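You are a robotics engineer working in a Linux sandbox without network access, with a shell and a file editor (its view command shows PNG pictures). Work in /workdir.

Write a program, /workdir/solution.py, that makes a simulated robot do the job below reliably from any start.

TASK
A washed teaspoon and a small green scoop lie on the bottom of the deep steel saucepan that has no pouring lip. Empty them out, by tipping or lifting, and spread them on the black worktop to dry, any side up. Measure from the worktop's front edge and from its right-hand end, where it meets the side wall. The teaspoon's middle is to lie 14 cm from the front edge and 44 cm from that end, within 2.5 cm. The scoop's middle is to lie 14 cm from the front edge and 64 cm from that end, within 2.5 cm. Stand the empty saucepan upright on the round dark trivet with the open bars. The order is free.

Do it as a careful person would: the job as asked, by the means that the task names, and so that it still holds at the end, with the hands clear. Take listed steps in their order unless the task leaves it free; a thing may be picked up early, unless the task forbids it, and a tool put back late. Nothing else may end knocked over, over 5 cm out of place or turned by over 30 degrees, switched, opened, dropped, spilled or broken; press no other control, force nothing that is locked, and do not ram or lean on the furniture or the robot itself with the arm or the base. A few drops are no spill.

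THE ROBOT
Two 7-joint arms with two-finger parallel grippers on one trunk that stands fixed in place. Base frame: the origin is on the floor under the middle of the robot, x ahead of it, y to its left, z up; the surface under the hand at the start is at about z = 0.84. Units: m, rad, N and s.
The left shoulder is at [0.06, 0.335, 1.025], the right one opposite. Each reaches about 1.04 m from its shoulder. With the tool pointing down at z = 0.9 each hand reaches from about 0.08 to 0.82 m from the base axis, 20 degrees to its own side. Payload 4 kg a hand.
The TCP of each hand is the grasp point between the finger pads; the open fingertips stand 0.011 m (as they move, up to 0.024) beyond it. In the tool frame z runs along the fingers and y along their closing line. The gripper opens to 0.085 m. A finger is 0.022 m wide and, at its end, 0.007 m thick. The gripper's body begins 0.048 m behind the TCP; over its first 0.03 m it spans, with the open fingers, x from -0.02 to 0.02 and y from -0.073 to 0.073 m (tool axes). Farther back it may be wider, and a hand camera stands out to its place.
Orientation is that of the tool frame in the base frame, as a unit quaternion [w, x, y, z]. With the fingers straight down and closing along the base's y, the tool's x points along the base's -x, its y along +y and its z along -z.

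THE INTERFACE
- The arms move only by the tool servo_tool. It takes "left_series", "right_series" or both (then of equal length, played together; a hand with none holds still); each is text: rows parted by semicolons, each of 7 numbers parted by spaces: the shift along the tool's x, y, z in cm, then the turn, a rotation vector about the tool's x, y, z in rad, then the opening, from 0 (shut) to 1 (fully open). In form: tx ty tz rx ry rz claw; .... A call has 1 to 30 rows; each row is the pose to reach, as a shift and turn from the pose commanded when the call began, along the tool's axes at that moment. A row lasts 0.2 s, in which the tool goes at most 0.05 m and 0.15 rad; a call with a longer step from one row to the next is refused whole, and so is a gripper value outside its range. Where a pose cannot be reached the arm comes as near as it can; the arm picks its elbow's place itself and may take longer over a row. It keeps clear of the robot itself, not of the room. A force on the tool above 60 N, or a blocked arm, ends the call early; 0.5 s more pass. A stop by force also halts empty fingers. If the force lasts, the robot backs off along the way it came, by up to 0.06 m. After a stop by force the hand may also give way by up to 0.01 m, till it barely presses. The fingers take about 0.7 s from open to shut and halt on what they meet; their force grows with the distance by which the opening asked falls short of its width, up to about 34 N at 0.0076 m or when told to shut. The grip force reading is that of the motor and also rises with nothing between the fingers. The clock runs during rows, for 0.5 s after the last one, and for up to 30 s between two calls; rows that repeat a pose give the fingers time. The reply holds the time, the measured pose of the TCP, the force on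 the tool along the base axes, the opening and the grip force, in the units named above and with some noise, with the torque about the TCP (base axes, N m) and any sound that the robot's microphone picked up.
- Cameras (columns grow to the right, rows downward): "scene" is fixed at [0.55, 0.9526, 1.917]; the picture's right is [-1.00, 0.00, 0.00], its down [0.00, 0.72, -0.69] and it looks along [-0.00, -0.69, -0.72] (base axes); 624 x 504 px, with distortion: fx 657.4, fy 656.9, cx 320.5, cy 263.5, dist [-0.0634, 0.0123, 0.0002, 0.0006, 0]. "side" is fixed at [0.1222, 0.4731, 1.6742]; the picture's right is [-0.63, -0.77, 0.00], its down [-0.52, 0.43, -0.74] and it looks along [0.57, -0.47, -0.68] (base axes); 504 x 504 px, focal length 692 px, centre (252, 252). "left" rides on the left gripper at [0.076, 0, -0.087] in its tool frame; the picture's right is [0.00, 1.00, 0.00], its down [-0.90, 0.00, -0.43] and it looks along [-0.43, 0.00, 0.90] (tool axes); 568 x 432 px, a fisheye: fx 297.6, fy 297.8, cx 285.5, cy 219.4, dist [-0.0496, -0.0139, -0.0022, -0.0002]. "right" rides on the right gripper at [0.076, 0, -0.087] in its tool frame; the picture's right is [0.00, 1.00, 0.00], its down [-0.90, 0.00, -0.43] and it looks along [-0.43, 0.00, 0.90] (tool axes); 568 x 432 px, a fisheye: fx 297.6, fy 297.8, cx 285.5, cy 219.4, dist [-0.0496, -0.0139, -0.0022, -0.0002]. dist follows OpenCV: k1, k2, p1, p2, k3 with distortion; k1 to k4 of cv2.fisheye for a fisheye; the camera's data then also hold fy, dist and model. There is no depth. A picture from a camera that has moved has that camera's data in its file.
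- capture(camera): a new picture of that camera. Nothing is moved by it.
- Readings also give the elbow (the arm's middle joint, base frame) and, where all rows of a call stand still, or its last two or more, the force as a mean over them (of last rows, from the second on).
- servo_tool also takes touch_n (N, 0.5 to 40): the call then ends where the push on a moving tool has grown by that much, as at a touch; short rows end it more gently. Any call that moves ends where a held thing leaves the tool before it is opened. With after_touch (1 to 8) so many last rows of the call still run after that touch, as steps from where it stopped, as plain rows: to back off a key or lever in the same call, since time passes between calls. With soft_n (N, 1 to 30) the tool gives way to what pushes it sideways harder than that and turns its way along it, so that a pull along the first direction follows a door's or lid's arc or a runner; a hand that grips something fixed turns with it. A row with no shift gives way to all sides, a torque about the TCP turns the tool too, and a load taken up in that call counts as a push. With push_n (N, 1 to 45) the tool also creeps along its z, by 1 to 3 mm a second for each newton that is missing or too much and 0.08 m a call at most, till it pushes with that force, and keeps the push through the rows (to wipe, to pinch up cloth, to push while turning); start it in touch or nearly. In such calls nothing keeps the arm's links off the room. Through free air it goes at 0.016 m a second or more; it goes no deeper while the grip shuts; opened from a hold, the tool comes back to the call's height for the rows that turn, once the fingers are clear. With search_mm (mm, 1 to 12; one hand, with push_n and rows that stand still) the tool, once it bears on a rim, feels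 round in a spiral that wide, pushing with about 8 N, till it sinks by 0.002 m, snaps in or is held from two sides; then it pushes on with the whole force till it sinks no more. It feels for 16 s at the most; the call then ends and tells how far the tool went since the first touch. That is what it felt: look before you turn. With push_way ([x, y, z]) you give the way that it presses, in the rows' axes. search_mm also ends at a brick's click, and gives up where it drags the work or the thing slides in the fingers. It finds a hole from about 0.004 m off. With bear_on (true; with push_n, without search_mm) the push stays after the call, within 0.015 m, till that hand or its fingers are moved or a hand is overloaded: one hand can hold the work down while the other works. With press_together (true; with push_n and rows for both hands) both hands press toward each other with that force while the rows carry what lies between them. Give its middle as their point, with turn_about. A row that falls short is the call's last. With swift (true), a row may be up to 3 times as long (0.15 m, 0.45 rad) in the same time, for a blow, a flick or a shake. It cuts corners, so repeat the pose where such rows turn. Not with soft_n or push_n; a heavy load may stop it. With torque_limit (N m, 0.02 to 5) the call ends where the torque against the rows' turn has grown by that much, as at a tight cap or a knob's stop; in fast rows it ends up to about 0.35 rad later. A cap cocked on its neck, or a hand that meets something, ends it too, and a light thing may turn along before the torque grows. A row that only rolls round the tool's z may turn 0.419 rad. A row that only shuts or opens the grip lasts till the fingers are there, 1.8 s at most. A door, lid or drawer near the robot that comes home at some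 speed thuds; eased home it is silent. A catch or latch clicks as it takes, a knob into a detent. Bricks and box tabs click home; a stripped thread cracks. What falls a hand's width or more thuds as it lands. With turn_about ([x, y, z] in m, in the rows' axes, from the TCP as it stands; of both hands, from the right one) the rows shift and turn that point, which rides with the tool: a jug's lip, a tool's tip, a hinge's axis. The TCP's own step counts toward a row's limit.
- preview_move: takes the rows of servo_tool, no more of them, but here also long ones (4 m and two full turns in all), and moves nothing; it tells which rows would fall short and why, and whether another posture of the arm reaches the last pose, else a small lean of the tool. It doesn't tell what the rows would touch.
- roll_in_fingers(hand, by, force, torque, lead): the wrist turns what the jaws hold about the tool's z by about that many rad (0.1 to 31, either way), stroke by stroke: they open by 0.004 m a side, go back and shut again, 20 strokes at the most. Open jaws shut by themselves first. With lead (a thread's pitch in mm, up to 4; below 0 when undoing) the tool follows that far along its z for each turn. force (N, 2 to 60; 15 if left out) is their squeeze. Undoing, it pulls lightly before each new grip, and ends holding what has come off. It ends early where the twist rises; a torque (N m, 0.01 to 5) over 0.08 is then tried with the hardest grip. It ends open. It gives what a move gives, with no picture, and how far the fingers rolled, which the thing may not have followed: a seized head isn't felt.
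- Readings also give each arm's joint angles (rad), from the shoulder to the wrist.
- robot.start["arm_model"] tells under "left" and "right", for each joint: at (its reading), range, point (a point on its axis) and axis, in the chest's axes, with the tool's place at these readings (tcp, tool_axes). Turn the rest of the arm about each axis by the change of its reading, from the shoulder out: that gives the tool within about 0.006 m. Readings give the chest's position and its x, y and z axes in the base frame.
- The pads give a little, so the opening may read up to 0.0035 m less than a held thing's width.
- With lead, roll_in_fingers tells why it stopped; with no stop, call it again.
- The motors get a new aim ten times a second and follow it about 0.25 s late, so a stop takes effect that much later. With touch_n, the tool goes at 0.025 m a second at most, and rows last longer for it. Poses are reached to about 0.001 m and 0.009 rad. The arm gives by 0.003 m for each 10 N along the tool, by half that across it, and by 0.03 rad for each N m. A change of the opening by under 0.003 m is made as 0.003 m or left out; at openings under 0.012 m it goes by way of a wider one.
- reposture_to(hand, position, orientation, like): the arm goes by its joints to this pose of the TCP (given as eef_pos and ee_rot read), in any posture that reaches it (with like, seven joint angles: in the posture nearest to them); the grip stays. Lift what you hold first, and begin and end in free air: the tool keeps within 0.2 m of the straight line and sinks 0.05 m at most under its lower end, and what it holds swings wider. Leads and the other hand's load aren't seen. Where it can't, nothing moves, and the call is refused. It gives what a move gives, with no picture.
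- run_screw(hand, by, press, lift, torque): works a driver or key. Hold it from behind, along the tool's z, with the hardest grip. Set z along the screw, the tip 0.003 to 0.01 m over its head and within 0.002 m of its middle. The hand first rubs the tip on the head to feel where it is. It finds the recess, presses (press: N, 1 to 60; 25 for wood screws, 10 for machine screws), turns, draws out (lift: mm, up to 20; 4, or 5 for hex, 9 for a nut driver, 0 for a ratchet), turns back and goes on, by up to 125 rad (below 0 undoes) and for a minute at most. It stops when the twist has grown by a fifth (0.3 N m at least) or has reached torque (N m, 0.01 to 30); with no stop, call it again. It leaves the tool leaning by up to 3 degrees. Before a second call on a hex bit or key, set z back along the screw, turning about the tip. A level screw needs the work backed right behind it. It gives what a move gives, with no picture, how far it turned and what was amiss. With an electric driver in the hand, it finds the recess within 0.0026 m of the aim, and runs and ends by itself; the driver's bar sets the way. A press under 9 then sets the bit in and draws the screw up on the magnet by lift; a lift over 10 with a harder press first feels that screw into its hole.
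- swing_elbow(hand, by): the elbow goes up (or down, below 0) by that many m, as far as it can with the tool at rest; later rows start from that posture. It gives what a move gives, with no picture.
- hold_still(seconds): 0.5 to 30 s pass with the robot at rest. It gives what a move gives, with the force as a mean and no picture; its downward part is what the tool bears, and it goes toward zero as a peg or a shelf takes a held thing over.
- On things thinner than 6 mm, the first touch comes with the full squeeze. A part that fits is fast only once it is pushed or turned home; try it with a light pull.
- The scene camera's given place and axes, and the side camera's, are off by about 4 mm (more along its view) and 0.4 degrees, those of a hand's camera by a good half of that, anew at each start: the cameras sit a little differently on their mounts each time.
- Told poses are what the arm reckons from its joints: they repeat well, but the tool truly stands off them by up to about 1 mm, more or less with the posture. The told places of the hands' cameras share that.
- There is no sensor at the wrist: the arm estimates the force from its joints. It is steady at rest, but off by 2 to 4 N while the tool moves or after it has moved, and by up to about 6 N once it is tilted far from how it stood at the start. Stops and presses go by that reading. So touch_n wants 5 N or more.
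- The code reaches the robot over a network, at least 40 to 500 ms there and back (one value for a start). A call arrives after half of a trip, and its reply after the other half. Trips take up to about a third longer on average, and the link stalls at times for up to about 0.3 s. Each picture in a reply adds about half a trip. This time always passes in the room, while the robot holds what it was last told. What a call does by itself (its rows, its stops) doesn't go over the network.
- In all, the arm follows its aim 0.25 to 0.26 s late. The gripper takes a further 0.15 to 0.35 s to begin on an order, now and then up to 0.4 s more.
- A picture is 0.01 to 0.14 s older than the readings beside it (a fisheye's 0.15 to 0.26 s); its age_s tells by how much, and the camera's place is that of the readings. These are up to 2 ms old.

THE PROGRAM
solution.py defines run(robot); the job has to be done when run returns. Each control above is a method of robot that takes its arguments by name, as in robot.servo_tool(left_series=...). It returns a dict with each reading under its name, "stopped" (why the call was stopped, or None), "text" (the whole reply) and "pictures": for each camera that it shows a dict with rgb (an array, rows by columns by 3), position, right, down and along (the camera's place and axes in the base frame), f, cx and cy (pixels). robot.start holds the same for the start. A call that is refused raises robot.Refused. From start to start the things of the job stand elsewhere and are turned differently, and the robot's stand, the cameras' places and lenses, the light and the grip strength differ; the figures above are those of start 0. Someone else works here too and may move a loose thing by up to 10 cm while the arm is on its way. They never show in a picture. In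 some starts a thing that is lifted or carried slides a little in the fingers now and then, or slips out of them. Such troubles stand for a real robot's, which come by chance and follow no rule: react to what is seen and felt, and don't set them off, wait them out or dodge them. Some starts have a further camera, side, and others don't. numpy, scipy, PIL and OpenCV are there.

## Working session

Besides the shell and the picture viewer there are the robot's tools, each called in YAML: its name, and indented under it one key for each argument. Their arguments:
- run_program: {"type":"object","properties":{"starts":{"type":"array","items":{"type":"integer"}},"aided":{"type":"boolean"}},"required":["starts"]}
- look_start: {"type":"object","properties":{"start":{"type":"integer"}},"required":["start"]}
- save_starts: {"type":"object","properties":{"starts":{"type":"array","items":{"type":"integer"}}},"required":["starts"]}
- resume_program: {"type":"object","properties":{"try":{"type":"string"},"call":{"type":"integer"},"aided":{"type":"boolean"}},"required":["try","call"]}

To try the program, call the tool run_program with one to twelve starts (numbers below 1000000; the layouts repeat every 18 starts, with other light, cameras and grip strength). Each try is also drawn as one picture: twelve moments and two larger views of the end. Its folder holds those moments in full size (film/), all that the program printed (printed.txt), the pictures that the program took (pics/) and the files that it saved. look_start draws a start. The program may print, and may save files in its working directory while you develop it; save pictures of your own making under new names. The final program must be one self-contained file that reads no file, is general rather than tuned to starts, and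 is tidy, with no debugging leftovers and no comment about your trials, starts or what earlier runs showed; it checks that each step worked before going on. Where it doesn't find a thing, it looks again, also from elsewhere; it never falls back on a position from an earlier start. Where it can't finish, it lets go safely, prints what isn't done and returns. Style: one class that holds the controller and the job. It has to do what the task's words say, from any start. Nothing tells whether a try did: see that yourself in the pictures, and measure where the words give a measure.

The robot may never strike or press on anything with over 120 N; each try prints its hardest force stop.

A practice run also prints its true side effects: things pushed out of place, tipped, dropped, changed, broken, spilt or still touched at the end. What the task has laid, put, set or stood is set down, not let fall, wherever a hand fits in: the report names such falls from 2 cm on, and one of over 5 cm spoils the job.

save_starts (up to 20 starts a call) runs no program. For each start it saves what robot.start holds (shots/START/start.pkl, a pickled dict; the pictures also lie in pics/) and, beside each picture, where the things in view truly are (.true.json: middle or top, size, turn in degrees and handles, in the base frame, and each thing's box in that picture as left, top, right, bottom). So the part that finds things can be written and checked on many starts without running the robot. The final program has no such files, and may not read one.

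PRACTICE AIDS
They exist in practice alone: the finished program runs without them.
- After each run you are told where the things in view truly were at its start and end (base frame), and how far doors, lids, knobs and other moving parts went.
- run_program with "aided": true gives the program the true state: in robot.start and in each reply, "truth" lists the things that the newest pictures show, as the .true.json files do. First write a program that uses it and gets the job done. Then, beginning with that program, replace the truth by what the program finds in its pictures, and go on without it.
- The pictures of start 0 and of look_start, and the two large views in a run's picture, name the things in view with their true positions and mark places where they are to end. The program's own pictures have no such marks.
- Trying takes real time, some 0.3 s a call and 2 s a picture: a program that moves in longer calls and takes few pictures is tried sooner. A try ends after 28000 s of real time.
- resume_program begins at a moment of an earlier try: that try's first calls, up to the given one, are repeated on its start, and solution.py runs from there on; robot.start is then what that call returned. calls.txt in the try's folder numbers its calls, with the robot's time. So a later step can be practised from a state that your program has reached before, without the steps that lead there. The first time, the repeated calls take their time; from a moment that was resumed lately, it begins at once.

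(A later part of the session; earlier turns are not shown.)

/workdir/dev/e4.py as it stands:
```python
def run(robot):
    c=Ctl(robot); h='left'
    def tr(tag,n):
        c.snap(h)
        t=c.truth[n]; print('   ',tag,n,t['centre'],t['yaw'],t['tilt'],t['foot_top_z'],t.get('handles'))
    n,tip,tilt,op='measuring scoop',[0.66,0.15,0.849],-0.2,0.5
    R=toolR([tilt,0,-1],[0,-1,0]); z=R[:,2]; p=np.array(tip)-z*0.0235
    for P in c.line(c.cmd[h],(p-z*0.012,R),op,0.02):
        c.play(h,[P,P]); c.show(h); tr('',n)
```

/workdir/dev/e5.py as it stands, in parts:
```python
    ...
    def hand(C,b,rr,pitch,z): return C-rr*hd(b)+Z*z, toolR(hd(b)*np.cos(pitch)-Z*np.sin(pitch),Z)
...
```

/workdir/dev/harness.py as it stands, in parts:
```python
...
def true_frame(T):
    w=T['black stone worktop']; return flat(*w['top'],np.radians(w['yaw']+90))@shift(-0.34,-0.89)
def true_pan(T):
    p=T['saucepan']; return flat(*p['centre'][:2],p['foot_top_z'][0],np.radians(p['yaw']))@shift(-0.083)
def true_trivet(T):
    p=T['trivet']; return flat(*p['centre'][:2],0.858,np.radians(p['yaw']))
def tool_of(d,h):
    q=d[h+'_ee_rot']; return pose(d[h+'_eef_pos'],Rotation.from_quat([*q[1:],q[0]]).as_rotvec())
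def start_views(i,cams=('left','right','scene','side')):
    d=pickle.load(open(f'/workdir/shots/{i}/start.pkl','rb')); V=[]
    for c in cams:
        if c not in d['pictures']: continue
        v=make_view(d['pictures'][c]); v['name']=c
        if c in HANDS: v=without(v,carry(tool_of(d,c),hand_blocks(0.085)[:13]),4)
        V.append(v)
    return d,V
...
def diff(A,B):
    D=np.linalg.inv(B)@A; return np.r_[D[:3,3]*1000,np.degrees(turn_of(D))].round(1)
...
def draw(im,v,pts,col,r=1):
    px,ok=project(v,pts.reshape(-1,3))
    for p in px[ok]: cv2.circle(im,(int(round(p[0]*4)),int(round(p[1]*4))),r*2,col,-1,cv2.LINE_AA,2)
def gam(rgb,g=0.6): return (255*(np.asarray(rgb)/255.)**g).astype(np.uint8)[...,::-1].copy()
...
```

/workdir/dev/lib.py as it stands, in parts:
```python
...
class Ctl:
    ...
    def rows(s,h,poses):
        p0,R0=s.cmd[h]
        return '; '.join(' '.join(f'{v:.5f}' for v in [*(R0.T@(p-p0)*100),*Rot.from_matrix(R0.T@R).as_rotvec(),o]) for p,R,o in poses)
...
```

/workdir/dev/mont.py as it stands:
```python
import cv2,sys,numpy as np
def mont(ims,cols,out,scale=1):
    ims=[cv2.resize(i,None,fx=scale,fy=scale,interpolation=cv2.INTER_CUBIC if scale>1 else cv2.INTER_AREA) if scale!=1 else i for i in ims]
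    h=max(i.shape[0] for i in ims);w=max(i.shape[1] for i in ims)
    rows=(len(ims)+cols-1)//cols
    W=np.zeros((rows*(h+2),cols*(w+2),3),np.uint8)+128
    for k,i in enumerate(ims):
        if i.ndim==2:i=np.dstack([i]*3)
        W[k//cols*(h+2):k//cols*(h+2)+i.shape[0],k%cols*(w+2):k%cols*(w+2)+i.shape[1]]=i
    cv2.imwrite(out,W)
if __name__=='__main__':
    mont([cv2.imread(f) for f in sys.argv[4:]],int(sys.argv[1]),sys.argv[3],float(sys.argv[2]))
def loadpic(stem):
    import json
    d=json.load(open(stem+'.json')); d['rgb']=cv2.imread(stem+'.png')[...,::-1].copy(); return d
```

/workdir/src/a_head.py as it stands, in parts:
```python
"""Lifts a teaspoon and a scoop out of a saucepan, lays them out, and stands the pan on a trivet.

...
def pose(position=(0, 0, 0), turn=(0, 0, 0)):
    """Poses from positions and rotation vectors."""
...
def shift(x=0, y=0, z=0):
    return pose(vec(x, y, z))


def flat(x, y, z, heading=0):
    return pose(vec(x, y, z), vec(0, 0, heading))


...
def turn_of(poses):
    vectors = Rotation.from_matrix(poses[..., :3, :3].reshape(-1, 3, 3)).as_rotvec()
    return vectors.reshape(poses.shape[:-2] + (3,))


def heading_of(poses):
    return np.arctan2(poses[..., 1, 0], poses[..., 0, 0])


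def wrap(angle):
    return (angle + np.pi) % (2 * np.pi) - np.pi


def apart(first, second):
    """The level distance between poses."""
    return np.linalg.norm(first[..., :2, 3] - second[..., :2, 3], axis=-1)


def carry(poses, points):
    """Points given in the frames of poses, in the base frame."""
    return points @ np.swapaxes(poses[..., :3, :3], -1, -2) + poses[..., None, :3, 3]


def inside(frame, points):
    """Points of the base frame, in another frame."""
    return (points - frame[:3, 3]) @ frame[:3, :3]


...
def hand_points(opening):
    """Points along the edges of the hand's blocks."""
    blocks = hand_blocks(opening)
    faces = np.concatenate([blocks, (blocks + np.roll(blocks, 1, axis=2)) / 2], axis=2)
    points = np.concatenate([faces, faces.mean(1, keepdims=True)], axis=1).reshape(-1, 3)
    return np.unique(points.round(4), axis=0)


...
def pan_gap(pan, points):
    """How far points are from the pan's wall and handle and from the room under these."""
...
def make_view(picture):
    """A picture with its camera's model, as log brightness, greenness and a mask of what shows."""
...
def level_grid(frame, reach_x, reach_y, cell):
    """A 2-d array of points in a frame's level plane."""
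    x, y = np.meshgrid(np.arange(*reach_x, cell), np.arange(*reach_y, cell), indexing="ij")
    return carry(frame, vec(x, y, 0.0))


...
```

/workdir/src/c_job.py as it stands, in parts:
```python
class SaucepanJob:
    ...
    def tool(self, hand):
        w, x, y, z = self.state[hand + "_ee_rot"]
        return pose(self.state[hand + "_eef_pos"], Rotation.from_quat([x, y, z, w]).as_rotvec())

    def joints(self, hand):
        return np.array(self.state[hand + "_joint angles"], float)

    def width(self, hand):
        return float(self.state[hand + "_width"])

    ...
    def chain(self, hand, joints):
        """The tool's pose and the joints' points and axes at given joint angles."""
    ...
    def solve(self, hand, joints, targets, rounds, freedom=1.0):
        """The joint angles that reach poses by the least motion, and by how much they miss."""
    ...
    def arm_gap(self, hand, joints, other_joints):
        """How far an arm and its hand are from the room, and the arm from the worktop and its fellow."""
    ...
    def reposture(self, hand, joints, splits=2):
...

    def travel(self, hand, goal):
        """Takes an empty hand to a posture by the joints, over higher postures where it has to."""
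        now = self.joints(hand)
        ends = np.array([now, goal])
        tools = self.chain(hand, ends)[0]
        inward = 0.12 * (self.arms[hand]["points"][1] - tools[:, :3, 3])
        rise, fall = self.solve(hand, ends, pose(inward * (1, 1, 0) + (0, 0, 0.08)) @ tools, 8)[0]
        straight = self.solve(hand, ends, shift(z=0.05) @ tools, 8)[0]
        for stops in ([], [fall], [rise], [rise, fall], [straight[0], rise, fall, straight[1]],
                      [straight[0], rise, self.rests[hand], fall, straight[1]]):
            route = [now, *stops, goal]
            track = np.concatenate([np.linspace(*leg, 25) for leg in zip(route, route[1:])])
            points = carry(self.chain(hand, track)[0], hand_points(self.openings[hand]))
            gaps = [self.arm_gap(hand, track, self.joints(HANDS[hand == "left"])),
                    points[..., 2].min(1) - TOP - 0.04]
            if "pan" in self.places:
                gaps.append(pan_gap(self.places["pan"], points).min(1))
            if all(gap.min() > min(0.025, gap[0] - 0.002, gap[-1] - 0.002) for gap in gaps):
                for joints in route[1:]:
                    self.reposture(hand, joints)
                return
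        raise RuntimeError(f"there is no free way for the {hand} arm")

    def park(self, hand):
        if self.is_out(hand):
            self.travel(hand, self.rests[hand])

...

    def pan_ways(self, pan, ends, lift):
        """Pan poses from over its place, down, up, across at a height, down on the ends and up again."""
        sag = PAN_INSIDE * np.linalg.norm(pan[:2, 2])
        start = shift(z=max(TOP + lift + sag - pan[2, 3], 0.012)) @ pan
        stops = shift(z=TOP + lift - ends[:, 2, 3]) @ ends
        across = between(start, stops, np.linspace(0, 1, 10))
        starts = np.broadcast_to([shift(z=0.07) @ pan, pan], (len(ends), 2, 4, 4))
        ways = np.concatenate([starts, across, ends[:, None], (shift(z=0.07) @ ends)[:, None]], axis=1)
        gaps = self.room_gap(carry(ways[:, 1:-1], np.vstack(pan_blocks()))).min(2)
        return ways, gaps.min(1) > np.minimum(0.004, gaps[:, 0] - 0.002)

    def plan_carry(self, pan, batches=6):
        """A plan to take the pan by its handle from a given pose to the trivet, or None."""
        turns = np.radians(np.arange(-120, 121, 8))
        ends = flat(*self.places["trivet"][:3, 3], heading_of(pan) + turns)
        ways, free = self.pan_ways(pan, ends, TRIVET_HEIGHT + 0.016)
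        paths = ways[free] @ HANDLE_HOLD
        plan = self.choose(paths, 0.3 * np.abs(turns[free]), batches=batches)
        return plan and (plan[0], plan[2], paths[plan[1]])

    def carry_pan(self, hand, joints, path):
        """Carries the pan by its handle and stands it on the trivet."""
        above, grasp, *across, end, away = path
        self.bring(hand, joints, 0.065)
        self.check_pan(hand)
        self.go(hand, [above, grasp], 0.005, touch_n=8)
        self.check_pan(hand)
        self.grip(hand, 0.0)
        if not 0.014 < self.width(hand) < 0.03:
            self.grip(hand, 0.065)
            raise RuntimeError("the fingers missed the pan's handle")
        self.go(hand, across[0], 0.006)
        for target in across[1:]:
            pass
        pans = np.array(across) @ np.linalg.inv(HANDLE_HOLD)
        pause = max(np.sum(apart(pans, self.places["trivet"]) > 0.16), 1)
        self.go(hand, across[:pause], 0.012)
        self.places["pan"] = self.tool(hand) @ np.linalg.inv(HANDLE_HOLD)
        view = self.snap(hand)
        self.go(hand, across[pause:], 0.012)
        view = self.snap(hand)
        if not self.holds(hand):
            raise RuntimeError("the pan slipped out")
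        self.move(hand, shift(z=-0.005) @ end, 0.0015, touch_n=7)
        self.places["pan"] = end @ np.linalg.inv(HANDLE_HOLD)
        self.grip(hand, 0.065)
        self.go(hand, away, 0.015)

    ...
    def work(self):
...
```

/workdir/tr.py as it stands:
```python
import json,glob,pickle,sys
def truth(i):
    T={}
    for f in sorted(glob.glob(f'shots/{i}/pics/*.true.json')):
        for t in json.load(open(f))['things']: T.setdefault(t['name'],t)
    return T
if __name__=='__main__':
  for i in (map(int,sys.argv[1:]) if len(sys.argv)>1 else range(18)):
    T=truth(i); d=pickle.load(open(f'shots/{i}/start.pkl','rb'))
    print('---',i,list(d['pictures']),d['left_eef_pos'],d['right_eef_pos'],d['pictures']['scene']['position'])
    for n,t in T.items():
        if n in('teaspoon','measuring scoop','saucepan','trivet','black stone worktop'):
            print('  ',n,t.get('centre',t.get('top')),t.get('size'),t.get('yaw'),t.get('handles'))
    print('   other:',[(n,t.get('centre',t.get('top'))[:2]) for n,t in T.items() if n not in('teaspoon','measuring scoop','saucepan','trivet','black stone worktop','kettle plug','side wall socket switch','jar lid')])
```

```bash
                if serves(ends[index]):
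                    return plans[-1]
                if len(plans) == 40:
                    break
        if not plans:
            raise RuntimeError("no hand can take the pan by its rim")
        return plans[0]

    def turn_pan(self, hand, joints, path, pan):
        """Lifts the pan a little by its rim and sets it down at another pose."""
        above, grasp, *across, end, away = path
        self.bring(hand, joints, 0.036)
        self.check_pan(hand)
        self.go(hand, [above, grasp], 0.005, touch_n=8)
        self.snap(hand)
        self.grip(hand, 0.0)
        if not (self.holds(hand) and self.width(hand) < 0.011):
            self.grip(hand, 0.036)
            raise RuntimeError("the fingers missed the pan's rim")
        self.go(hand, across[0], 0.006)
        self.go(hand, across[1:], 0.015)
        if not self.holds(hand):
            raise RuntimeError("the pan slipped out")
        self.move(hand, shift(z=-0.003) @ end, 0.002, touch_n=8)
        self.grip(hand, 0.036)
        self.places["pan"] = pan
        self.go(hand, away, 0.015)

    def note_if_stood(self):
        pan = self.places["pan"]
        stood = apart(pan, self.places["trivet"]) < 0.015 and pan[2, 3] > TOP + TRIVET_HEIGHT / 2
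        (self.done.add if stood else self.done.discard)("pan")

    # The job

    def step(self, view=None):
        """Looks how things stand and does the next thing that is needed; tells whether all is done."""
        view = view or self.find("pan")
        self.note_if_stood()
        for name in GOALS:
            if name not in self.done:
                found, sure = self.detect(name, view, self.places["pan"], 0.05)
                if sure and self.in_pan(found):
                    self.places[name] = found
                else:
                    self.find(name, [self.places["pan"], self.goal(name)])
                self.note_if_laid(name)
        grasps = {name: self.grasps(name) for name in GOALS if name not in self.done}
        for name in grasps:
            plan = self.plan_fetch(name, grasps[name], self.places["pan"])
            if plan:
                self.fetch(name, *plan)
                return False
        stuck = [name for name in grasps if self.in_pan(self.places[name])]
        if stuck:
            self.turn_pan(*self.plan_turn(
                lambda pan: any(self.plan_fetch(name, grasps[name], pan, 1) for name in stuck)))
        elif "pan" not in self.done:
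            plan = self.plan_carry(self.places["pan"])
            if plan:
                self.carry_pan(*plan)
            else:
                self.turn_pan(*self.plan_turn(lambda pan: self.plan_carry(pan, 1)))
        elif grasps:
            raise RuntimeError(f"no hand can take the {' or the '.join(grasps)}")
        else:
            for name in GOALS:
                self.find(name)
                self.note_if_laid(name)
        return len(self.done) == 3 and not grasps

    def work(self):
        troubles = (RuntimeError, self.robot.Refused)
        try:
            view = self.survey()
            for _ in range(24):
                try:
                    if self.step(view):
                        break
                except troubles as trouble:
                    print(f"Looking again: {trouble}.")
                    self.mishaps += 1
                    self.let_go()
                view = None
            for hand in HANDS:
                self.park(hand)
        except troubles as trouble:
            print(f"Giving up: {trouble}.")
        left = [name for name in (*GOALS, "pan") if name not in self.done]
        print(f"Not in place: the {', the '.join(left)}." if left else "All is in place.")


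def run(robot):
    SaucepanJob(robot).work()
E
python3 - <<'E'
s=open('/workdir/src/a_head.py').read()
s=s.replace('''def turn_of(poses):''','''# The tool in the pan's frame. Taken like this, the handle's end bears against the palm.
HANDLE_HOLD = shift(0.135, 0, 0.086) @ aim(np.pi, np.radians(50))
RIM_HOLD = (0.0845, 0.0, 0.065)


def turn_of(poses):''')
open('/workdir/src/a_head.py','w').write(s)
E
```

```text
(no output)
```

```bash
cd /workdir && cat > dev/fake.py <<'E'
exec(open('/workdir/dev/harness.py').read())
class Refused(Exception): pass
class FakeRobot:
    Refused=Refused
    def __init__(s,i):
        s.start=pickle.load(open(f'/workdir/shots/{i}/start.pkl','rb')); s.st=dict(s.start); T=truth(i); s.T=T
        s.F=true_frame(T); s.P={'pan':true_pan(T),'trivet':true_trivet(T)}
        for n,m in (('teaspoon','teaspoon'),('scoop','measuring scoop')): s.P[n]=flat(*T[m]['centre'][:2],0.845,np.radians(T[m]['yaw']+180))
        s.held=None; s.t=0; s.log=[]; s.minwall=9
    def setq(s,h,q):
        T=s.job.chain(h,q)[0]; x,y,z,w=Rotation.from_matrix(T[:3,:3]).as_quat()
        s.st={**s.st,h+'_joint angles':q.tolist(),h+'_eef_pos':T[:3,3].tolist(),h+'_ee_rot':[w,x,y,z],'stopped':None}
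        if s.held and s.held[0]==h:
            for n,rel in s.held[1].items(): s.P[n]=T@rel
    def hold_still(s,seconds): return s.st
    def reposture_to(s,hand,position,orientation,like):
        s.t+=0.5+np.abs(np.array(like)-s.st[hand+'_joint angles']).max()/0.33; s.setq(hand,np.array(like)); return s.st
    def servo_tool(s,left_series=None,right_series=None,touch_n=None):
        h='left' if left_series else 'right'; rows=np.array([[float(x) for x in r.split()] for r in (left_series or right_series).split(';')])
        T0=tool_of(s.st,h); q=np.array(s.st[h+'_joint angles']); assert len(rows)<=30; prev=np.eye(4)
        for r in rows:
            P=pose(r[:3]/100,r[3:6]); D=np.linalg.inv(prev)@P; prev=P; assert np.linalg.norm(D[:3,3])<=0.05 and np.linalg.norm(turn_of(D))<=0.15
            s.t+=max(0.2,np.linalg.norm(D[:3,3])/0.025 if touch_n else 0)
            T=T0@P
            low=carry(T,hand_points(s.st[h+'_width']))[:,2].min()
            fl=0.845 if apart(T,s.P['pan'])<0.08 else 0.84
            if touch_n and low<fl: s.st={**s.st,'stopped':'touch'}; break
            q,e=s.job.solve(h,q,T,6); lim=s.job.arms[h]['range']
            if e>0.003 or (q<lim[:,0]).any() or (q>lim[:,1]).any(): print('   !!! servo trouble',e,q)
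            s.setq(h,q)
        s.t+=0.8; w=rows[-1,6]*0.085; T=tool_of(s.st,h)
        if w==0 and not s.held:
            d=inside(s.P['pan'],T[:3,3]); n=None
            if d[2]>0.04: n,w='pan',(0.02 if np.hypot(*d[:2])>0.11 else 0.004)
            else:
                n=min(GOALS,key=lambda n:np.linalg.norm(inside(T,carry(s.P[n],vec(np.linspace(-.03,.03,13),0,0.008)))[:,:2],axis=1).min())); w=0.007 if n=='teaspoon' else (0.028 if inside(s.P[n],T[:3,3])[0]<-0.012 else 0.012)
            ns=[n]+([m for m in GOALS if apart(s.P[m],s.P['pan'])<0.08] if n=='pan' else [])
            s.held=(h,{m:np.linalg.inv(T)@s.P[m] for m in ns},w)
        elif w==0: w=s.held[2]
        elif s.held and s.held[0]==h:
            for m in s.held[1]:
                z=(0.858 if apart(s.P[m],s.P['trivet'])<0.05 else 0.84) if m=='pan' else (0.845 if apart(s.P[m],s.P['pan'])<0.08 else 0.84)
                s.P[m]=flat(*s.P[m][:2,3],z,heading_of(s.P[m]))
            s.held=None
        s.st={**s.st,h+'_width':w}; return s.st
import __main__
class FakeJob(SaucepanJob):
    verbose=False
    def snap(s,c):
        s.robot.t+=0.3; v=dict(s.first_views[c][1]); v['place']=carry(s.tool(c),np.array([CAMERA_PLACE]))[0]; return v
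    def detect(s,name,view,near=None,reach=.09):
        p=s.robot.P[name]
        return (p.copy(),True) if near is None or name in('pan','trivet') or apart(p,near)<reach+0.03 else (None,False)
    def check_pan(s,h): return s.snap(h)
    def note(s,t): s.robot.log.append(t)
    def fetch(s,name,hand,joints,path,opening,width):
        g=path[1]; s.note(f'{name}/{hand[0]} tilt{np.degrees(np.arccos(-g[2,2])):.0f} ln{np.degrees(np.arcsin(g[2,1])):.0f} o{opening*1000:.0f} w{width*1000:.0f} gap{1000*pan_gap(s.places["pan"],carry(g,hand_points(opening))).min():.0f}'); super().fetch(name,hand,joints,path,opening,width)
    def turn_pan(s,hand,joints,path,pan):
        d=inside(s.places['pan'],path[1][:3,3]); s.note(f'turn/{hand[0]} at{np.degrees(np.arctan2(d[1],d[0])):.0f} tilt{np.degrees(np.arccos(-path[1][2,2])):.0f} by{np.degrees(wrap(heading_of(pan)-heading_of(s.places["pan"]))):.0f} sh{(inside(s.worktop,pan[:3,3])-inside(s.worktop,s.places["pan"][:3,3]))[:2].round(2)}'); super().turn_pan(hand,joints,path,pan)
    def carry_pan(s,hand,joints,path):
        s.note(f'carry/{hand[0]} by{np.degrees(wrap(heading_of(path[-1])-heading_of(path[0]))):.0f}'); super().carry_pan(hand,joints,path)
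def fake(i,prep=None):
    global refine_worktop,clutter_gaps
    r=FakeRobot(i)
    if prep: prep(r)
    refine_worktop=lambda v,f:r.F
    def cg(views,w,p):
        g=inside(w,level_grid(w,(-0.3,DEPTH),(0,1.4),CELL)); x,y=g[...,0],g[...,1]
        taken=(np.hypot(x-0.295,y-0.898)<0.05)|(np.hypot(x-0.3,y-0.93)<0.05)|((abs(x-0.1)<0.085)&(abs(y-0.152)<0.085))
        if not views: taken&=False
        taken[-1,-1]=1
        return (distance_transform_edt(~taken)-1)*CELL
    clutter_gaps=cg
    j=FakeJob(r); r.job=j; t=time.time(); j.work()
    print(i,f'T{r.t:.0f} cpu{time.time()-t:.0f}',' | '.join(r.log),flush=True)
    return j
if __name__=='__main__':
    for i in map(int,sys.argv[1:]): fake(i)
E
OMP_NUM_THREADS=1 timeout 500 python3 dev/fake.py 0 2 16
```

```text
  File "/workdir/dev/fake.py", line 36
    n=min(GOALS,key=lambda n:np.linalg.norm(inside(T,carry(s.P[n],vec(np.linspace(-.03,.03,13),0,0.008)))[:,:2],axis=1).min())); w=0.007 if n=='teaspoon' else (0.028 if inside(s.P[n],T[:3,3])[0]<-0.012 else 0.012)
                                                                                                                              ^
SyntaxError: unmatched ')'
```

```bash
cd /workdir && sed -i 's/axis=1).min())); w=0.007/axis=1).min()); w=0.007/' dev/fake.py && OMP_NUM_THREADS=1 timeout 500 python3 dev/fake.py 0 2 16
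```

```text
Looking again: there is no free way for the left arm.
Looking again: there is no free way for the left arm.
All is in place.
0 T179 cpu5 teaspoon/l tilt6 ln-6 o25 w7 gap12 | scoop/l tilt12 ln12 o46 w28 gap7 | scoop/l tilt12 ln12 o46 w28 gap7 | scoop/l tilt12 ln12 o46 w28 gap7 | turn/l at-170 tilt12 by-147 sh[0. 0.] | carry/l by-24
All is in place.
2 T174 cpu4 teaspoon/l tilt13 ln-12 o25 w7 gap12 | turn/l at-150 tiltnan by-133 sh[-0.04  0.  ] | scoop/l tilt19 ln-18 o46 w28 gap14 | carry/r by-32
All is in place.
16 T169 cpu4 teaspoon/r tilt6 ln-6 o25 w7 gap12 | scoop/r tilt12 ln12 o58 w28 gap9 | turn/r at-50 tilt0 by-161 sh[0. 0.] | carry/r by-48/workdir/dev/fake.py:59: RuntimeWarning: invalid value encountered in arccos
  d=inside(s.places['pan'],path[1][:3,3]); s.note(f'turn/{hand[0]} at{np.degrees(np.arctan2(d[1],d[0])):.0f} tilt{np.degrees(np.arccos(-path[1][2,2])):.0f} by{np.degrees(wrap(heading_of(pan)-heading_of(s.places["pan"]))):.0f} sh{(inside(s.worktop,pan[:3,3])-inside(s.worktop,s.places["pan"][:3,3]))[:2].round(2)}'); super().turn_pan(hand,joints,path,pan)
```

```bash
cd /workdir && python3 - <<'E'
s=open('src/c_job.py').read()
s=s.replace('''        raise RuntimeError(f"there is no free way for the {hand} arm")''','''            if DEBUG: print(len(stops), [(g[0].round(3), g.min().round(3), g.argmin(), g[-1].round(3)) for g in gaps], np.round(route,2))
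        raise RuntimeError(f"there is no free way for the {hand} arm")''')
open('/tmp/c_dbg.py','w').write(s)
E
cat > /tmp/a.py <<'E'
src=open('/workdir/dev/fake.py').read().replace("class Refused","DEBUG=1;exec(open('/tmp/c_dbg.py').read())\nclass Refused")
exec(src)
E
OMP_NUM_THREADS=1 python3 /tmp/a.py 0 2>&1 | sed 's/np.float64//g;s/np.int64//g' | head -50
```

```text
0 [((0.148), (0.017), (19), (0.047)), ((0.259), (0.087), (24), (0.087)), ((0.409), (0.043), (24), (0.043))] [[-0.54 -0.    0.    1.53  0.    1.61  0.02]
 [ 0.27  0.88  0.    0.7   0.03  1.46  1.3 ]]
0 [((0.063), (0.024), (13), (0.047)), ((0.142), (0.083), (24), (0.083)), ((0.086), (0.048), (24), (0.048))] [[ 0.16  0.58 -0.    1.13 -0.17  1.22  0.67]
 [ 0.21  1.03  0.    0.39 -0.16  1.86  0.73]]
1 [((0.063), (-0.002), (31), (0.047)), ((0.142), (0.083), (49), (0.083)), ((0.086), (0.048), (49), (0.048))] [[ 0.16  0.58 -0.    1.13 -0.17  1.22  0.67]
 [ 0.2   0.74 -0.01  0.73 -0.15  1.82  0.74]
 [ 0.21  1.03  0.    0.39 -0.16  1.86  0.73]]
1 [((0.063), (0.001), (41), (0.047)), ((0.142), (0.083), (49), (0.083)), ((0.086), (0.048), (49), (0.048))] [[ 0.16  0.58 -0.    1.13 -0.17  1.22  0.67]
 [ 0.14  0.38 -0.    1.2  -0.17  1.35  0.66]
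 [ 0.21  1.03  0.    0.39 -0.16  1.86  0.73]]
2 [((0.063), (-0.002), (56), (0.047)), ((0.142), (0.083), (74), (0.083)), ((0.086), (0.048), (74), (0.048))] [[ 0.16  0.58 -0.    1.13 -0.17  1.22  0.67]
 [ 0.14  0.38 -0.    1.2  -0.17  1.35  0.66]
 [ 0.2   0.74 -0.01  0.73 -0.15  1.82  0.74]
 [ 0.21  1.03  0.    0.39 -0.16  1.86  0.73]]
4 [((0.063), (0.001), (76), (0.047)), ((0.142), (0.012), (105), (0.083)), ((0.086), (-0.003), (115), (0.048))] [[ 0.16  0.58 -0.    1.13 -0.17  1.22  0.67]
 [ 0.16  0.57  0.01  0.98 -0.17  1.37  0.65]
 [ 0.14  0.38 -0.    1.2  -0.17  1.35  0.66]
 [ 0.2   0.74 -0.01  0.73 -0.15  1.82  0.74]
 [ 0.21  1.49 -0.04  0.05 -0.3   2.72  0.47]
 [ 0.21  1.03  0.    0.39 -0.16  1.86  0.73]]
5 [((0.063), (0.001), (101), (0.047)), ((0.142), (0.012), (130), (0.083)), ((0.086), (-0.003), (140), (0.048))] [[ 0.16  0.58 -0.    1.13 -0.17  1.22  0.67]
 [ 0.16  0.57  0.01  0.98 -0.17  1.37  0.65]
 [ 0.14  0.38 -0.    1.2  -0.17  1.35  0.66]
 [-0.54 -0.    0.    1.53  0.    1.61  0.02]
 [ 0.2   0.74 -0.01  0.73 -0.15  1.82  0.74]
 [ 0.21  1.49 -0.04  0.05 -0.3   2.72  0.47]
 [ 0.21  1.03  0.    0.39 -0.16  1.86  0.73]]
Looking again: there is no free way for the left arm.
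0 [((0.063), (0.024), (13), (0.047)), ((0.142), (0.083), (24), (0.083)), ((0.086), (0.048), (24), (0.048))] [[ 0.16  0.58 -0.    1.13 -0.17  1.22  0.67]
 [ 0.21  1.03  0.    0.39 -0.16  1.86  0.73]]
1 [((0.063), (-0.002), (31), (0.047)), ((0.142), (0.083), (49), (0.083)), ((0.086), (0.048), (49), (0.048))] [[ 0.16  0.58 -0.    1.13 -0.17  1.22  0.67]
 [ 0.2   0.74 -0.01  0.73 -0.15  1.82  0.74]
 [ 0.21  1.03  0.    0.39 -0.16  1.86  0.73]]
1 [((0.063), (0.001), (41), (0.047)), ((0.142), (0.083), (49), (0.083)), ((0.086), (0.048), (49), (0.048))] [[ 0.16  0.58 -0.    1.13 -0.17  1.22  0.67]
 [ 0.14  0.38 -0.    1.2  -0.17  1.35  0.66]
 [ 0.21  1.03  0.    0.39 -0.16  1.86  0.73]]
2 [((0.063), (-0.002), (56), (0.047)), ((0.142), (0.083), (74), (0.083)), ((0.086), (0.048), (74), (0.048))] [[ 0.16  0.58 -0.    1.13 -0.17  1.22  0.67]
 [ 0.14  0.38 -0.    1.2  -0.17  1.35  0.66]
 [ 0.2   0.74 -0.01  0.73 -0.15  1.82  0.74]
 [ 0.21  1.03  0.    0.39 -0.16  1.86  0.73]]
4 [((0.063), (0.001), (76), (0.047)), ((0.142), (0.012), (105), (0.083)), ((0.086), (-0.003), (115), (0.048))] [[ 0.16  0.58 -0.    1.13 -0.17  1.22  0.67]
 [ 0.16  0.57  0.01  0.98 -0.17  1.37  0.65]
 [ 0.14  0.38 -0.    1.2  -0.17  1.35  0.66]
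 [ 0.2   0.74 -0.01  0.73 -0.15  1.82  0.74]
 [ 0.21  1.49 -0.04  0.05 -0.3   2.72  0.47]
 [ 0.21  1.03  0.    0.39 -0.16  1.86  0.73]]
5 [((0.063), (0.001), (101), (0.047)), ((0.142), (0.012), (130), (0.083)), ((0.086), (-0.003), (140), (0.048))] [[ 0.16  0.58 -0.    1.13 -0.17  1.22  0.67]
 [ 0.16  0.57  0.01  0.98 -0.17  1.37  0.65]
 [ 0.14  0.38 -0.    1.2  -0.17  1.35  0.66]
 [-0.54 -0.    0.    1.53  0.    1.61  0.02]
```

```bash
cd /workdir && python3 - <<'E'
s=open('src/c_job.py').read()
a=s.index('    def travel(self'); b=s.index('    def park(self')
s=s[:a]+'''    def travel(self, hand, goal):
        """Takes an empty hand to a posture by the joints, over two other postures where it has to."""
        direct = np.linspace(self.joints(hand), goal, 4)
        low, high = self.arms[hand]["range"].T
        spread = np.outer((0, 1, 1, 0), (0.5, 1, 0.3, 1, 0.3, 1, 0))
        for count, scale in ((1, 0.0), (150, 0.15), (150, 0.3), (300, 0.5)):
            routes = (direct + scale * spread * self.random.standard_normal((count, 4, 7))).clip(low, high)
            tracks = np.linspace(routes[:, :-1], routes[:, 1:], 14, axis=2).reshape(count, -1, 7)
            points = carry(self.chain(hand, tracks)[0], hand_points(self.openings[hand])[::2])
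            gaps = [self.arm_gap(hand, tracks, self.joints(HANDS[hand == "left"])),
                    points[..., 2].min(-1) - TOP - 0.03]
            if "pan" in self.places:
                gaps.append(pan_gap(self.places["pan"], points).min(-1))
            free = np.all([gap.min(1) > min(0.022, *(gap[0, [0, -1]] - 0.003)) for gap in gaps], 0)
            if free.any():
                lengths = np.linalg.norm(np.diff(routes[free], axis=1), axis=-1).sum(1)
                for joints in routes[free][lengths.argmin(), 1:] if scale else [goal]:
                    self.reposture(hand, joints)
                return
        raise RuntimeError(f"there is no free way for the {hand} arm")

'''+s[b:]
open('src/c_job.py','w').write(s)
E
sed -i 's/np.arccos(-path\[1\]\[2,2\])/np.arccos(min(1,-path[1][2,2]))/; s/np.arccos(-g\[2,2\])/np.arccos(min(1,-g[2,2]))/' dev/fake.py
(OMP_NUM_THREADS=1 python3 dev/fake.py 0 1 2 3 4 5 6 7 8 > /tmp/f1.txt 2>&1 &  OMP_NUM_THREADS=1 python3 dev/fake.py 9 10 11 12 13 14 15 16 17 > /tmp/f2.txt 2>&1; wait); cat /tmp/f1.txt /tmp/f2.txt | grep -v 'All is'
cat > /tmp/a.py <<'E'
exec(open('/workdir/dev/harness.py').read())
ims=[]
for i,c in ((0,'scene'),(6,'scene'),(13,'scene'),(2,'scene')):
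    d=pickle.load(open(f'shots/{i}/start.pkl','rb')); F=true_frame(truth(i)); v=make_view(d['pictures'][c]); im=gam(d['pictures'][c]['rgb'],0.8)
    draw(im,v,carry(F,vec(0.35,np.arange(0,1.4,.02),0.55)),(0,0,255)); draw(im,v,carry(F,vec(0.35,0,np.arange(0.55,1,.02))),(0,0,255)); draw(im,v,carry(F,vec(0.39,np.arange(0,1.4,.02),0.57)),(0,255,0));draw(im,v,carry(F,vec(0.39,0,np.arange(0.57,1,.02))),(0,255,0)); ims.append(im)
mont(ims,2,'/tmp/a.png',0.9)
E
python3 /tmp/a.py
```

```text
0 T175 cpu4 teaspoon/l tilt6 ln-6 o25 w7 gap12 | scoop/l tilt12 ln12 o46 w28 gap7 | turn/l at-170 tilt12 by-147 sh[0. 0.] | carry/l by-24
1 T170 cpu4 teaspoon/l tilt12 ln-12 o25 w7 gap11 | turn/l at-170 tilt12 by-133 sh[0. 0.] | scoop/l tilt19 ln-18 o46 w28 gap14 | carry/l by-72
2 T174 cpu4 teaspoon/l tilt13 ln-12 o25 w7 gap12 | turn/l at-150 tilt0 by-133 sh[-0.04  0.  ] | scoop/l tilt19 ln-18 o46 w28 gap14 | carry/r by-32
3 T169 cpu5 teaspoon/l tilt6 ln-6 o25 w7 gap12 | turn/l at-170 tilt12 by-147 sh[0. 0.] | scoop/l tilt19 ln-18 o46 w28 gap14 | carry/l by-40
4 T168 cpu4 teaspoon/l tilt13 ln-12 o25 w7 gap12 | turn/l at-150 tilt0 by-133 sh[-0.04  0.  ] | scoop/l tilt19 ln-18 o46 w28 gap14 | carry/l by-56
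5 T167 cpu4 teaspoon/l tilt13 ln-12 o25 w7 gap12 | turn/l at-170 tilt12 by-133 sh[0. 0.] | scoop/l tilt19 ln-18 o46 w28 gap14 | carry/l by-48
6 T167 cpu4 teaspoon/l tilt12 ln-12 o25 w7 gap11 | turn/l at-170 tilt12 by-133 sh[0. 0.] | scoop/l tilt19 ln-18 o46 w28 gap14 | carry/l by-56
7 T166 cpu4 teaspoon/l tilt13 ln-12 o25 w7 gap12 | turn/l at-170 tilt12 by-133 sh[0. 0.] | scoop/l tilt19 ln-18 o46 w28 gap14 | carry/l by-48
8 T168 cpu4 teaspoon/l tilt12 ln-12 o25 w7 gap11 | turn/l at-170 tilt12 by-133 sh[0. 0.] | scoop/l tilt19 ln-18 o46 w28 gap14 | carry/l by-72
9 T168 cpu4 teaspoon/l tilt6 ln-6 o25 w7 gap12 | scoop/l tilt12 ln12 o46 w28 gap7 | turn/l at-170 tilt12 by-147 sh[0. 0.] | carry/l by-48
Not in place: the pan.
10 T583 cpu40 teaspoon/l tilt6 ln-6 o25 w7 gap12 | scoop/l tilt12 ln12 o46 w28 gap7 | turn/l at-170 tilt12 by-147 sh[0. 0.] | turn/l at-170 tilt12 by7 sh[0. 0.] | turn/l at-170 tilt12 by-7 sh[0. 0.] | turn/l at-170 tilt12 by7 sh[0. 0.] | turn/l at-170 tilt12 by-7 sh[0. 0.] | turn/l at-170 tilt12 by7 sh[0. 0.] | turn/l at-170 tilt12 by-7 sh[0. 0.] | turn/l at-170 tilt12 by7 sh[0. 0.] | turn/l at-170 tilt12 by-7 sh[0. 0.] | turn/l at-170 tilt12 by7 sh[0. 0.] | turn/l at-170 tilt12 by-7 sh[0. 0.] | turn/l at-170 tilt12 by7 sh[0. 0.] | turn/l at-170 tilt12 by-7 sh[0. 0.] | turn/l at-170 tilt12 by7 sh[0. 0.] | turn/l at-170 tilt12 by-7 sh[0. 0.] | turn/l at-170 tilt12 by7 sh[0. 0.] | turn/l at-170 tilt12 by-7 sh[0. 0.] | turn/l at-170 tilt12 by7 sh[0. 0.] | turn/l at-170 tilt12 by-7 sh[0. 0.] | turn/l at-170 tilt12 by7 sh[0. 0.] | turn/l at-170 tilt12 by-7 sh[0. 0.] | turn/l at-170 tilt12 by7 sh[0. 0.]
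11 T170 cpu4 teaspoon/l tilt6 ln-6 o25 w7 gap12 | scoop/l tilt12 ln12 o46 w28 gap7 | turn/l at-170 tilt12 by-147 sh[0. 0.] | carry/l by-32
12 T169 cpu4 teaspoon/l tilt12 ln-12 o25 w7 gap11 | turn/l at-170 tilt12 by-133 sh[0. 0.] | scoop/l tilt19 ln-18 o46 w28 gap14 | carry/l by-56
13 T172 cpu5 teaspoon/r tilt8 ln6 o25 w7 gap13 | scoop/r tilt22 ln-11 o42 w12 gap11 | turn/l at170 tilt0 by-133 sh[0. 0.] | carry/l by-48
14 T168 cpu4 teaspoon/l tilt13 ln-12 o25 w7 gap12 | turn/l at-170 tilt12 by-133 sh[0. 0.] | scoop/l tilt19 ln-18 o46 w28 gap14 | carry/l by-72
15 T168 cpu4 teaspoon/l tilt6 ln-6 o25 w7 gap12 | scoop/l tilt12 ln12 o46 w28 gap7 | turn/l at-170 tilt12 by-147 sh[0. 0.] | carry/l by-40
16 T167 cpu4 teaspoon/r tilt6 ln-6 o25 w7 gap12 | scoop/r tilt12 ln12 o58 w28 gap9 | turn/r at-50 tilt0 by-161 sh[0. 0.] | carry/r by-48
17 T172 cpu4 teaspoon/l tilt6 ln-6 o25 w7 gap12 | scoop/l tilt12 ln12 o46 w28 gap7 | turn/l at-170 tilt12 by-147 sh[0. 0.] | carry/l by-40
```

View /tmp/a.png

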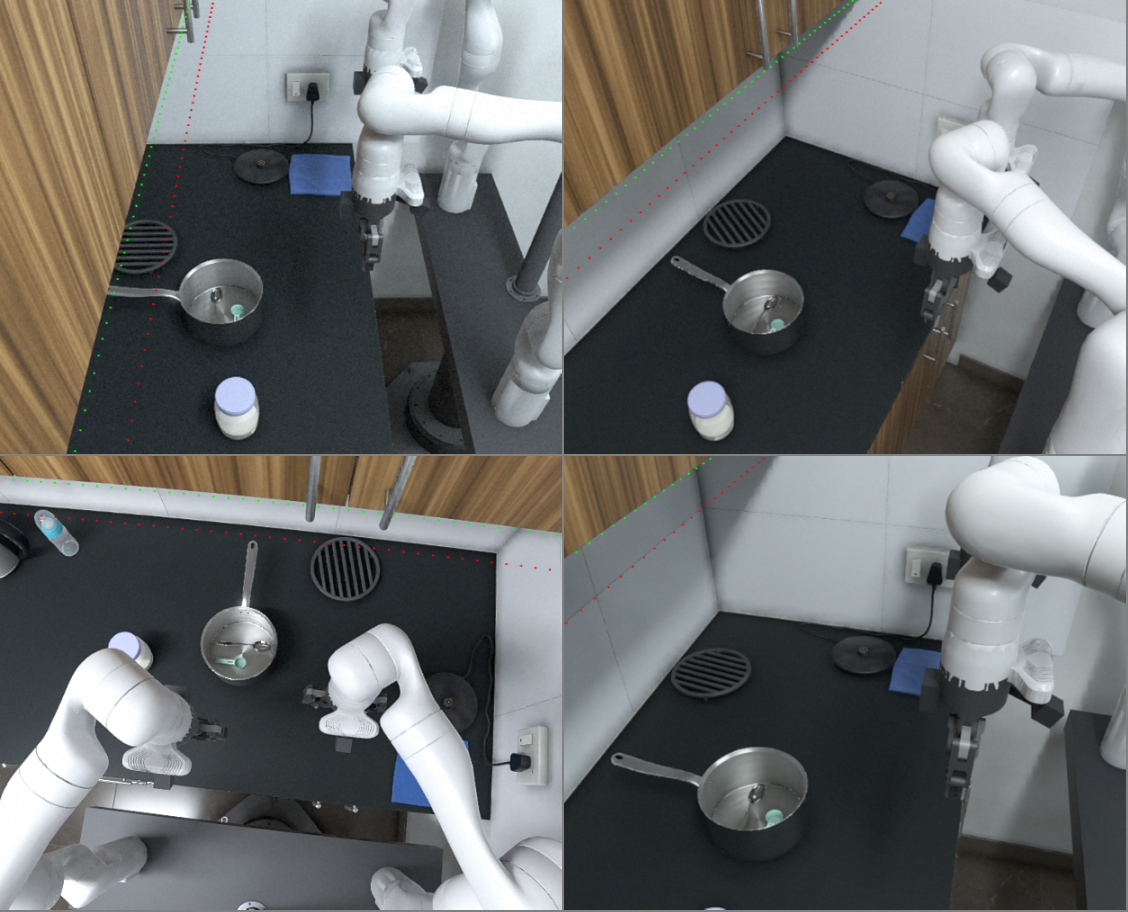

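```bash
cd /workdir && python3 - <<'E'
s=open('src/c_job.py').read()
s=s.replace('''    def pan_ways(self''','''    def stand(self):
        """Where the pan is to stand: on the trivet's middle, but clear of the back wall."""
        x, y, z = inside(self.worktop, self.places["trivet"][:3, 3])
        return self.worktop @ shift(min(x, DEPTH - PAN_RADIUS - 0.009), y, z)

    def pan_ways(self''')
s=s.replace('''ends = flat(*self.places["trivet"][:3, 3], heading_of(pan) + turns)''','''ends = flat(*self.stand()[:3, 3], heading_of(pan) + turns)''')
s=s.replace('''stood = apart(pan, self.places["trivet"]) < 0.015''','''stood = apart(pan, self.stand()) < 0.015''')
s=s.replace('''        for target in across[1:]:
            pass
''','')
open('src/c_job.py','w').write(s)
E
cat > dev/tail.py <<'E'


import pickle, sys, time, traceback
np.set_printoptions(precision=3, suppress=True, linewidth=220)
USE_TRUTH = __USE_TRUTH__
TRUE_NAMES = {"pan": "saucepan", "trivet": "trivet", "teaspoon": "teaspoon", "scoop": "measuring scoop"}


def true_pose(name, t):
    yaw = np.radians(t["yaw"])
    if name == "pan":
        return flat(*t["centre"][:2], t["foot_top_z"][0], yaw) @ shift(-0.083)
    if name == "trivet":
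        return flat(*t["centre"][:2], t["foot_top_z"][1], yaw)
    h = np.array(t["handles"][0]) - t["centre"]
    return flat(*t["centre"][:2], t["foot_top_z"][0], np.arctan2(h[1], h[0]))


class Spy:
    def __init__(s, robot):
        s.r = robot; s.start = robot.start; s.Refused = robot.Refused; s.n = 0; s.truth = {}; s.fresh = {}; s.clock = 0
        s.note(robot.start)
    def note(s, rep):
        if rep.get("truth") is not None and rep.get("pictures"):
            s.fresh = {t["name"]: t for t in rep["truth"]}; s.truth.update(s.fresh)
        s.clock = rep.get("clock", s.clock)
    def __getattr__(s, k):
        def call(**kw):
            s.n += 1
            try:
                rep = getattr(s.r, k)(**kw)
            except s.Refused as x:
                say(f"#{s.n} REFUSED {k} {x}"); raise
            s.note(rep)
            h = kw.get("hand") or ("left" if "left_series" in kw else "right")
            if k != "capture":
                extra = [l for l in rep["text"].split("\n") if not l.startswith(("left_", "right_", "chest", "clock"))]
                LOG.append(f"#{s.n} t{s.clock:.1f} {k[:5]} {h[0]} {kw.get('touch_n','')} p{np.array(rep[h+'_eef_pos'])} F{np.array(rep[h+'_wrist_force']).round(1)} M{np.array(rep[h+'_moment']).round(2)} w{rep[h+'_width']} q{np.array(rep[h+'_joint angles']).round(2)} {rep['stopped']} {extra}")
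                if rep["stopped"] and not kw.get("touch_n"): say(f"#{s.n} STOP {rep['stopped']}")
            return rep
        return call


LOG, SHOTS_LOG = [], []
def say(t): LOG.append(t); print(t[:200])


class DevJob(SaucepanJob):
    def snap(s, cam):
        v = super().snap(cam); v["n"] = s.robot.n
        SHOTS_LOG.append(dict(n=s.robot.n, cam=cam, width=s.width(cam) if cam in HANDS else None, truth=dict(s.robot.fresh), places=dict(s.places), worktop=s.worktop, why=sys._getframe(1).f_code.co_name + "/" + sys._getframe(2).f_code.co_name))
        LOG.append(f"#{s.robot.n} snap {cam} {SHOTS_LOG[-1]['why']} eye{v['place']} " + " ".join(f"{k}{np.array(s.robot.fresh[m]['centre'])}y{s.robot.fresh[m]['yaw']}t{s.robot.fresh[m]['tilt']}" for k, m in TRUE_NAMES.items() if m in s.robot.fresh))
        return v
    def detect(s, name, view, *a):
        found, sure = super().detect(name, view, *a); t = s.robot.fresh.get(TRUE_NAMES[name]); err = None
        if t and found is not None:
            D = np.linalg.inv(true_pose(name, t)) @ found; err = np.r_[D[:3, 3] * 1000, np.degrees(heading_of(D))].round(0)
        LOG.append(f"   detect {name} #{view.get('n')} {None if found is None else found[:3, 3]} sure {sure} err {err}")
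        if USE_TRUTH and "n" in view:
            if t is None or (a and name in GOALS and apart(true_pose(name, t), a[0]) > a[1] + 0.04): return None, False
            return true_pose(name, t), True
        return found, sure
    def fetch(s, name, hand, joints, path, opening, width):
        g = path[1]; say(f"#{s.robot.n} fetch {name}/{hand[0]} tilt{np.degrees(np.arccos(min(1,-g[2,2]))):.0f} ln{np.degrees(np.arcsin(g[2,1])):.0f} o{opening*1000:.0f} w{width*1000:.0f} gap{1000*pan_gap(s.places['pan'],carry(g,hand_points(opening))).min():.0f}")
        super().fetch(name, hand, joints, path, opening, width)
    def turn_pan(s, hand, joints, path, pan):
        d = inside(s.places["pan"], path[1][:3, 3]); say(f"#{s.robot.n} turn/{hand[0]} at{np.degrees(np.arctan2(d[1],d[0])):.0f} tilt{np.degrees(np.arccos(min(1,-path[1][2,2]))):.0f} by{np.degrees(wrap(heading_of(pan)-heading_of(s.places['pan']))):.0f} to{pan[:2,3]}")
        super().turn_pan(hand, joints, path, pan)
    def carry_pan(s, hand, joints, path):
        say(f"#{s.robot.n} carry/{hand[0]} by{np.degrees(wrap(heading_of(path[-1])-heading_of(path[0]))):.0f}")
        super().carry_pan(hand, joints, path)
    def let_go(s):
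        LOG.append("LET GO " + str(sys.exc_info()[1])); super().let_go()


def run(robot):
    job = DevJob(Spy(robot))
    try:
        job.work()
    except Exception:
        say(traceback.format_exc()); traceback.print_exc()
    finally:
        open("log.txt", "w").write("\n".join(LOG) + "\n")
        pickle.dump(dict(shots=SHOTS_LOG, clutter=job.clutter, worktop=job.worktop, start_truth=robot.start.get("truth")), open("log.pkl", "wb"))
E
cat > build.sh <<'E'
#!/bin/bash
# build.sh final | dev | truth
cd /workdir; cat src/[a-y]_*.py > solution.py
[ "$1" = dev ] && sed 's/__USE_TRUTH__/False/' dev/tail.py >> solution.py
[ "$1" = truth ] && sed 's/__USE_TRUTH__/True/' dev/tail.py >> solution.py
python3 -m py_compile solution.py && wc -l solution.py
E
chmod +x build.sh; ./build.sh truth; OMP_NUM_THREADS=1 python3 dev/fake.py 10
```

```text
1248 solution.py
All is in place.
10 T170 cpu4 teaspoon/l tilt6 ln-6 o25 w7 gap12 | scoop/l tilt12 ln12 o46 w28 gap7 | turn/l at-170 tilt12 by-147 sh[0. 0.] | carry/l by-48
```

run_program:
  starts: [0]
  aided: true

```text
start 0: the program ran to its end; ended at 42 s after 15 calls; force stops 0; side effects: none; picture: runs/010_start0/film.png
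truly, at the start (base frame, m): teaspoon middle [0.71, 0.15, 0.852], turned -90.0 degrees; black stone worktop top [0.69, 0.4, 0.84], turned -90.0 degrees; measuring scoop middle [0.66, 0.176, 0.854], turned -90.0 degrees; saucepan middle [0.773, 0.15, 0.889], turned 0.0 degrees; trivet middle [0.91, -0.054, 0.849], turned 1.0 degrees; jar lid middle [0.645, 0.408, 0.943], turned -90.0 degrees; kettle plug middle [0.476, -0.457, 1.028], turned 180.0 degrees; milk powder jar middle [0.645, 0.408, 0.894], turned -90.0 degrees; dish cloth middle [0.453, -0.338, 0.843], its own corners [[0.369, -0.248, 0.843], [0.363, -0.417, 0.843], [0.532, -0.424, 0.844], [0.537, -0.255, 0.843]], 100% lying open; side wall socket switch middle [0.522, -0.467, 1.04], turned to 0.0 degrees (shut 0.0, open 10.0)
truly, at the end (base frame, m): teaspoon middle [0.71, 0.15, 0.852], turned -90.0 degrees; black stone worktop top [0.69, 0.4, 0.84], turned -90.0 degrees; measuring scoop middle [0.66, 0.176, 0.854], turned -90.0 degrees; saucepan middle [0.773, 0.15, 0.889], turned 0.0 degrees; trivet middle [0.91, -0.054, 0.849], turned 1.0 degrees; kettle plug middle [0.476, -0.457, 1.028], turned 180.0 degrees; side wall socket switch middle [0.522, -0.467, 1.04], turned to 0.0 degrees (shut 0.0, open 10.0); jar lid middle [0.645, 0.408, 0.943], turned -90.0 degrees; milk powder jar middle [0.645, 0.408, 0.894], turned -90.0 degrees; dish cloth middle [0.453, -0.338, 0.843], its own corners [[0.369, -0.248, 0.843], [0.363, -0.417, 0.843], [0.532, -0.424, 0.844], [0.537, -0.255, 0.843]], 100% lying open; kettle base middle [0.62, -0.365, 0.852], turned -28.0 degrees; kettle cord middle [0.634, -0.459, 0.864]
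truly, parts that move: side wall socket switch turns from 0 (shut) to 10 (open) degrees: 0 at the start, 0 to 0 on the way, 0 at the end; top drawer slides from 0 (shut) to 567 (open) mm: 0 at the start, 0 to 0 on the way, 0 at the end
#12 fetch teaspoon/l tilt6 ln-6 o25 w7 gap12
Traceback (most recent call last):
  File "solution.py", line 1243, in run
    job.work()
    ~~~~~~~~^^
  File "solution.py", line 1148, in work
    if self.step(view):
       ~~~~~~~~~^^^^^^
Traceback (most recent call last):
  File "solution.py", line 1243, in run
    job.work()
    ~~~~~~~~^^
  File "solution.py", line 1148, in work
    if self.step(view):
       ~~~~~~~~~^^^^^^
  File "solution.py", line 1122, in step
    self.fetch(name, *plan)
    ~~~~~~~~~~^^^^^^^^^^^^^
  File "solution.py", line 1229, in fetch
    super().fetch(name, hand, joints, path, opening, width)
    ~~~~~~~~~~~~~^^^^^^^^^^^^^^^^^^^^^^^^^^^^^^^^^^^^^^^^^^
  File "solution.py", line 970, in fetch
    found, sure = self.detect(name, self.check_pan(hand), self.places["pan"])
                  ~~~~~~~~~~~^^^^^^^^^^^^^^^^^^^^^^^^^^^^^^^^^^^^^^^^^^^^^^^^
  File "solution.py", line 1224, in detect
    if t is None or (a and name in GOALS and apart(true_pose(name, t), a[0]) > a[1] + 0.04): return None, False
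                                                                               ~^^^
IndexError: tuple index out of range
```

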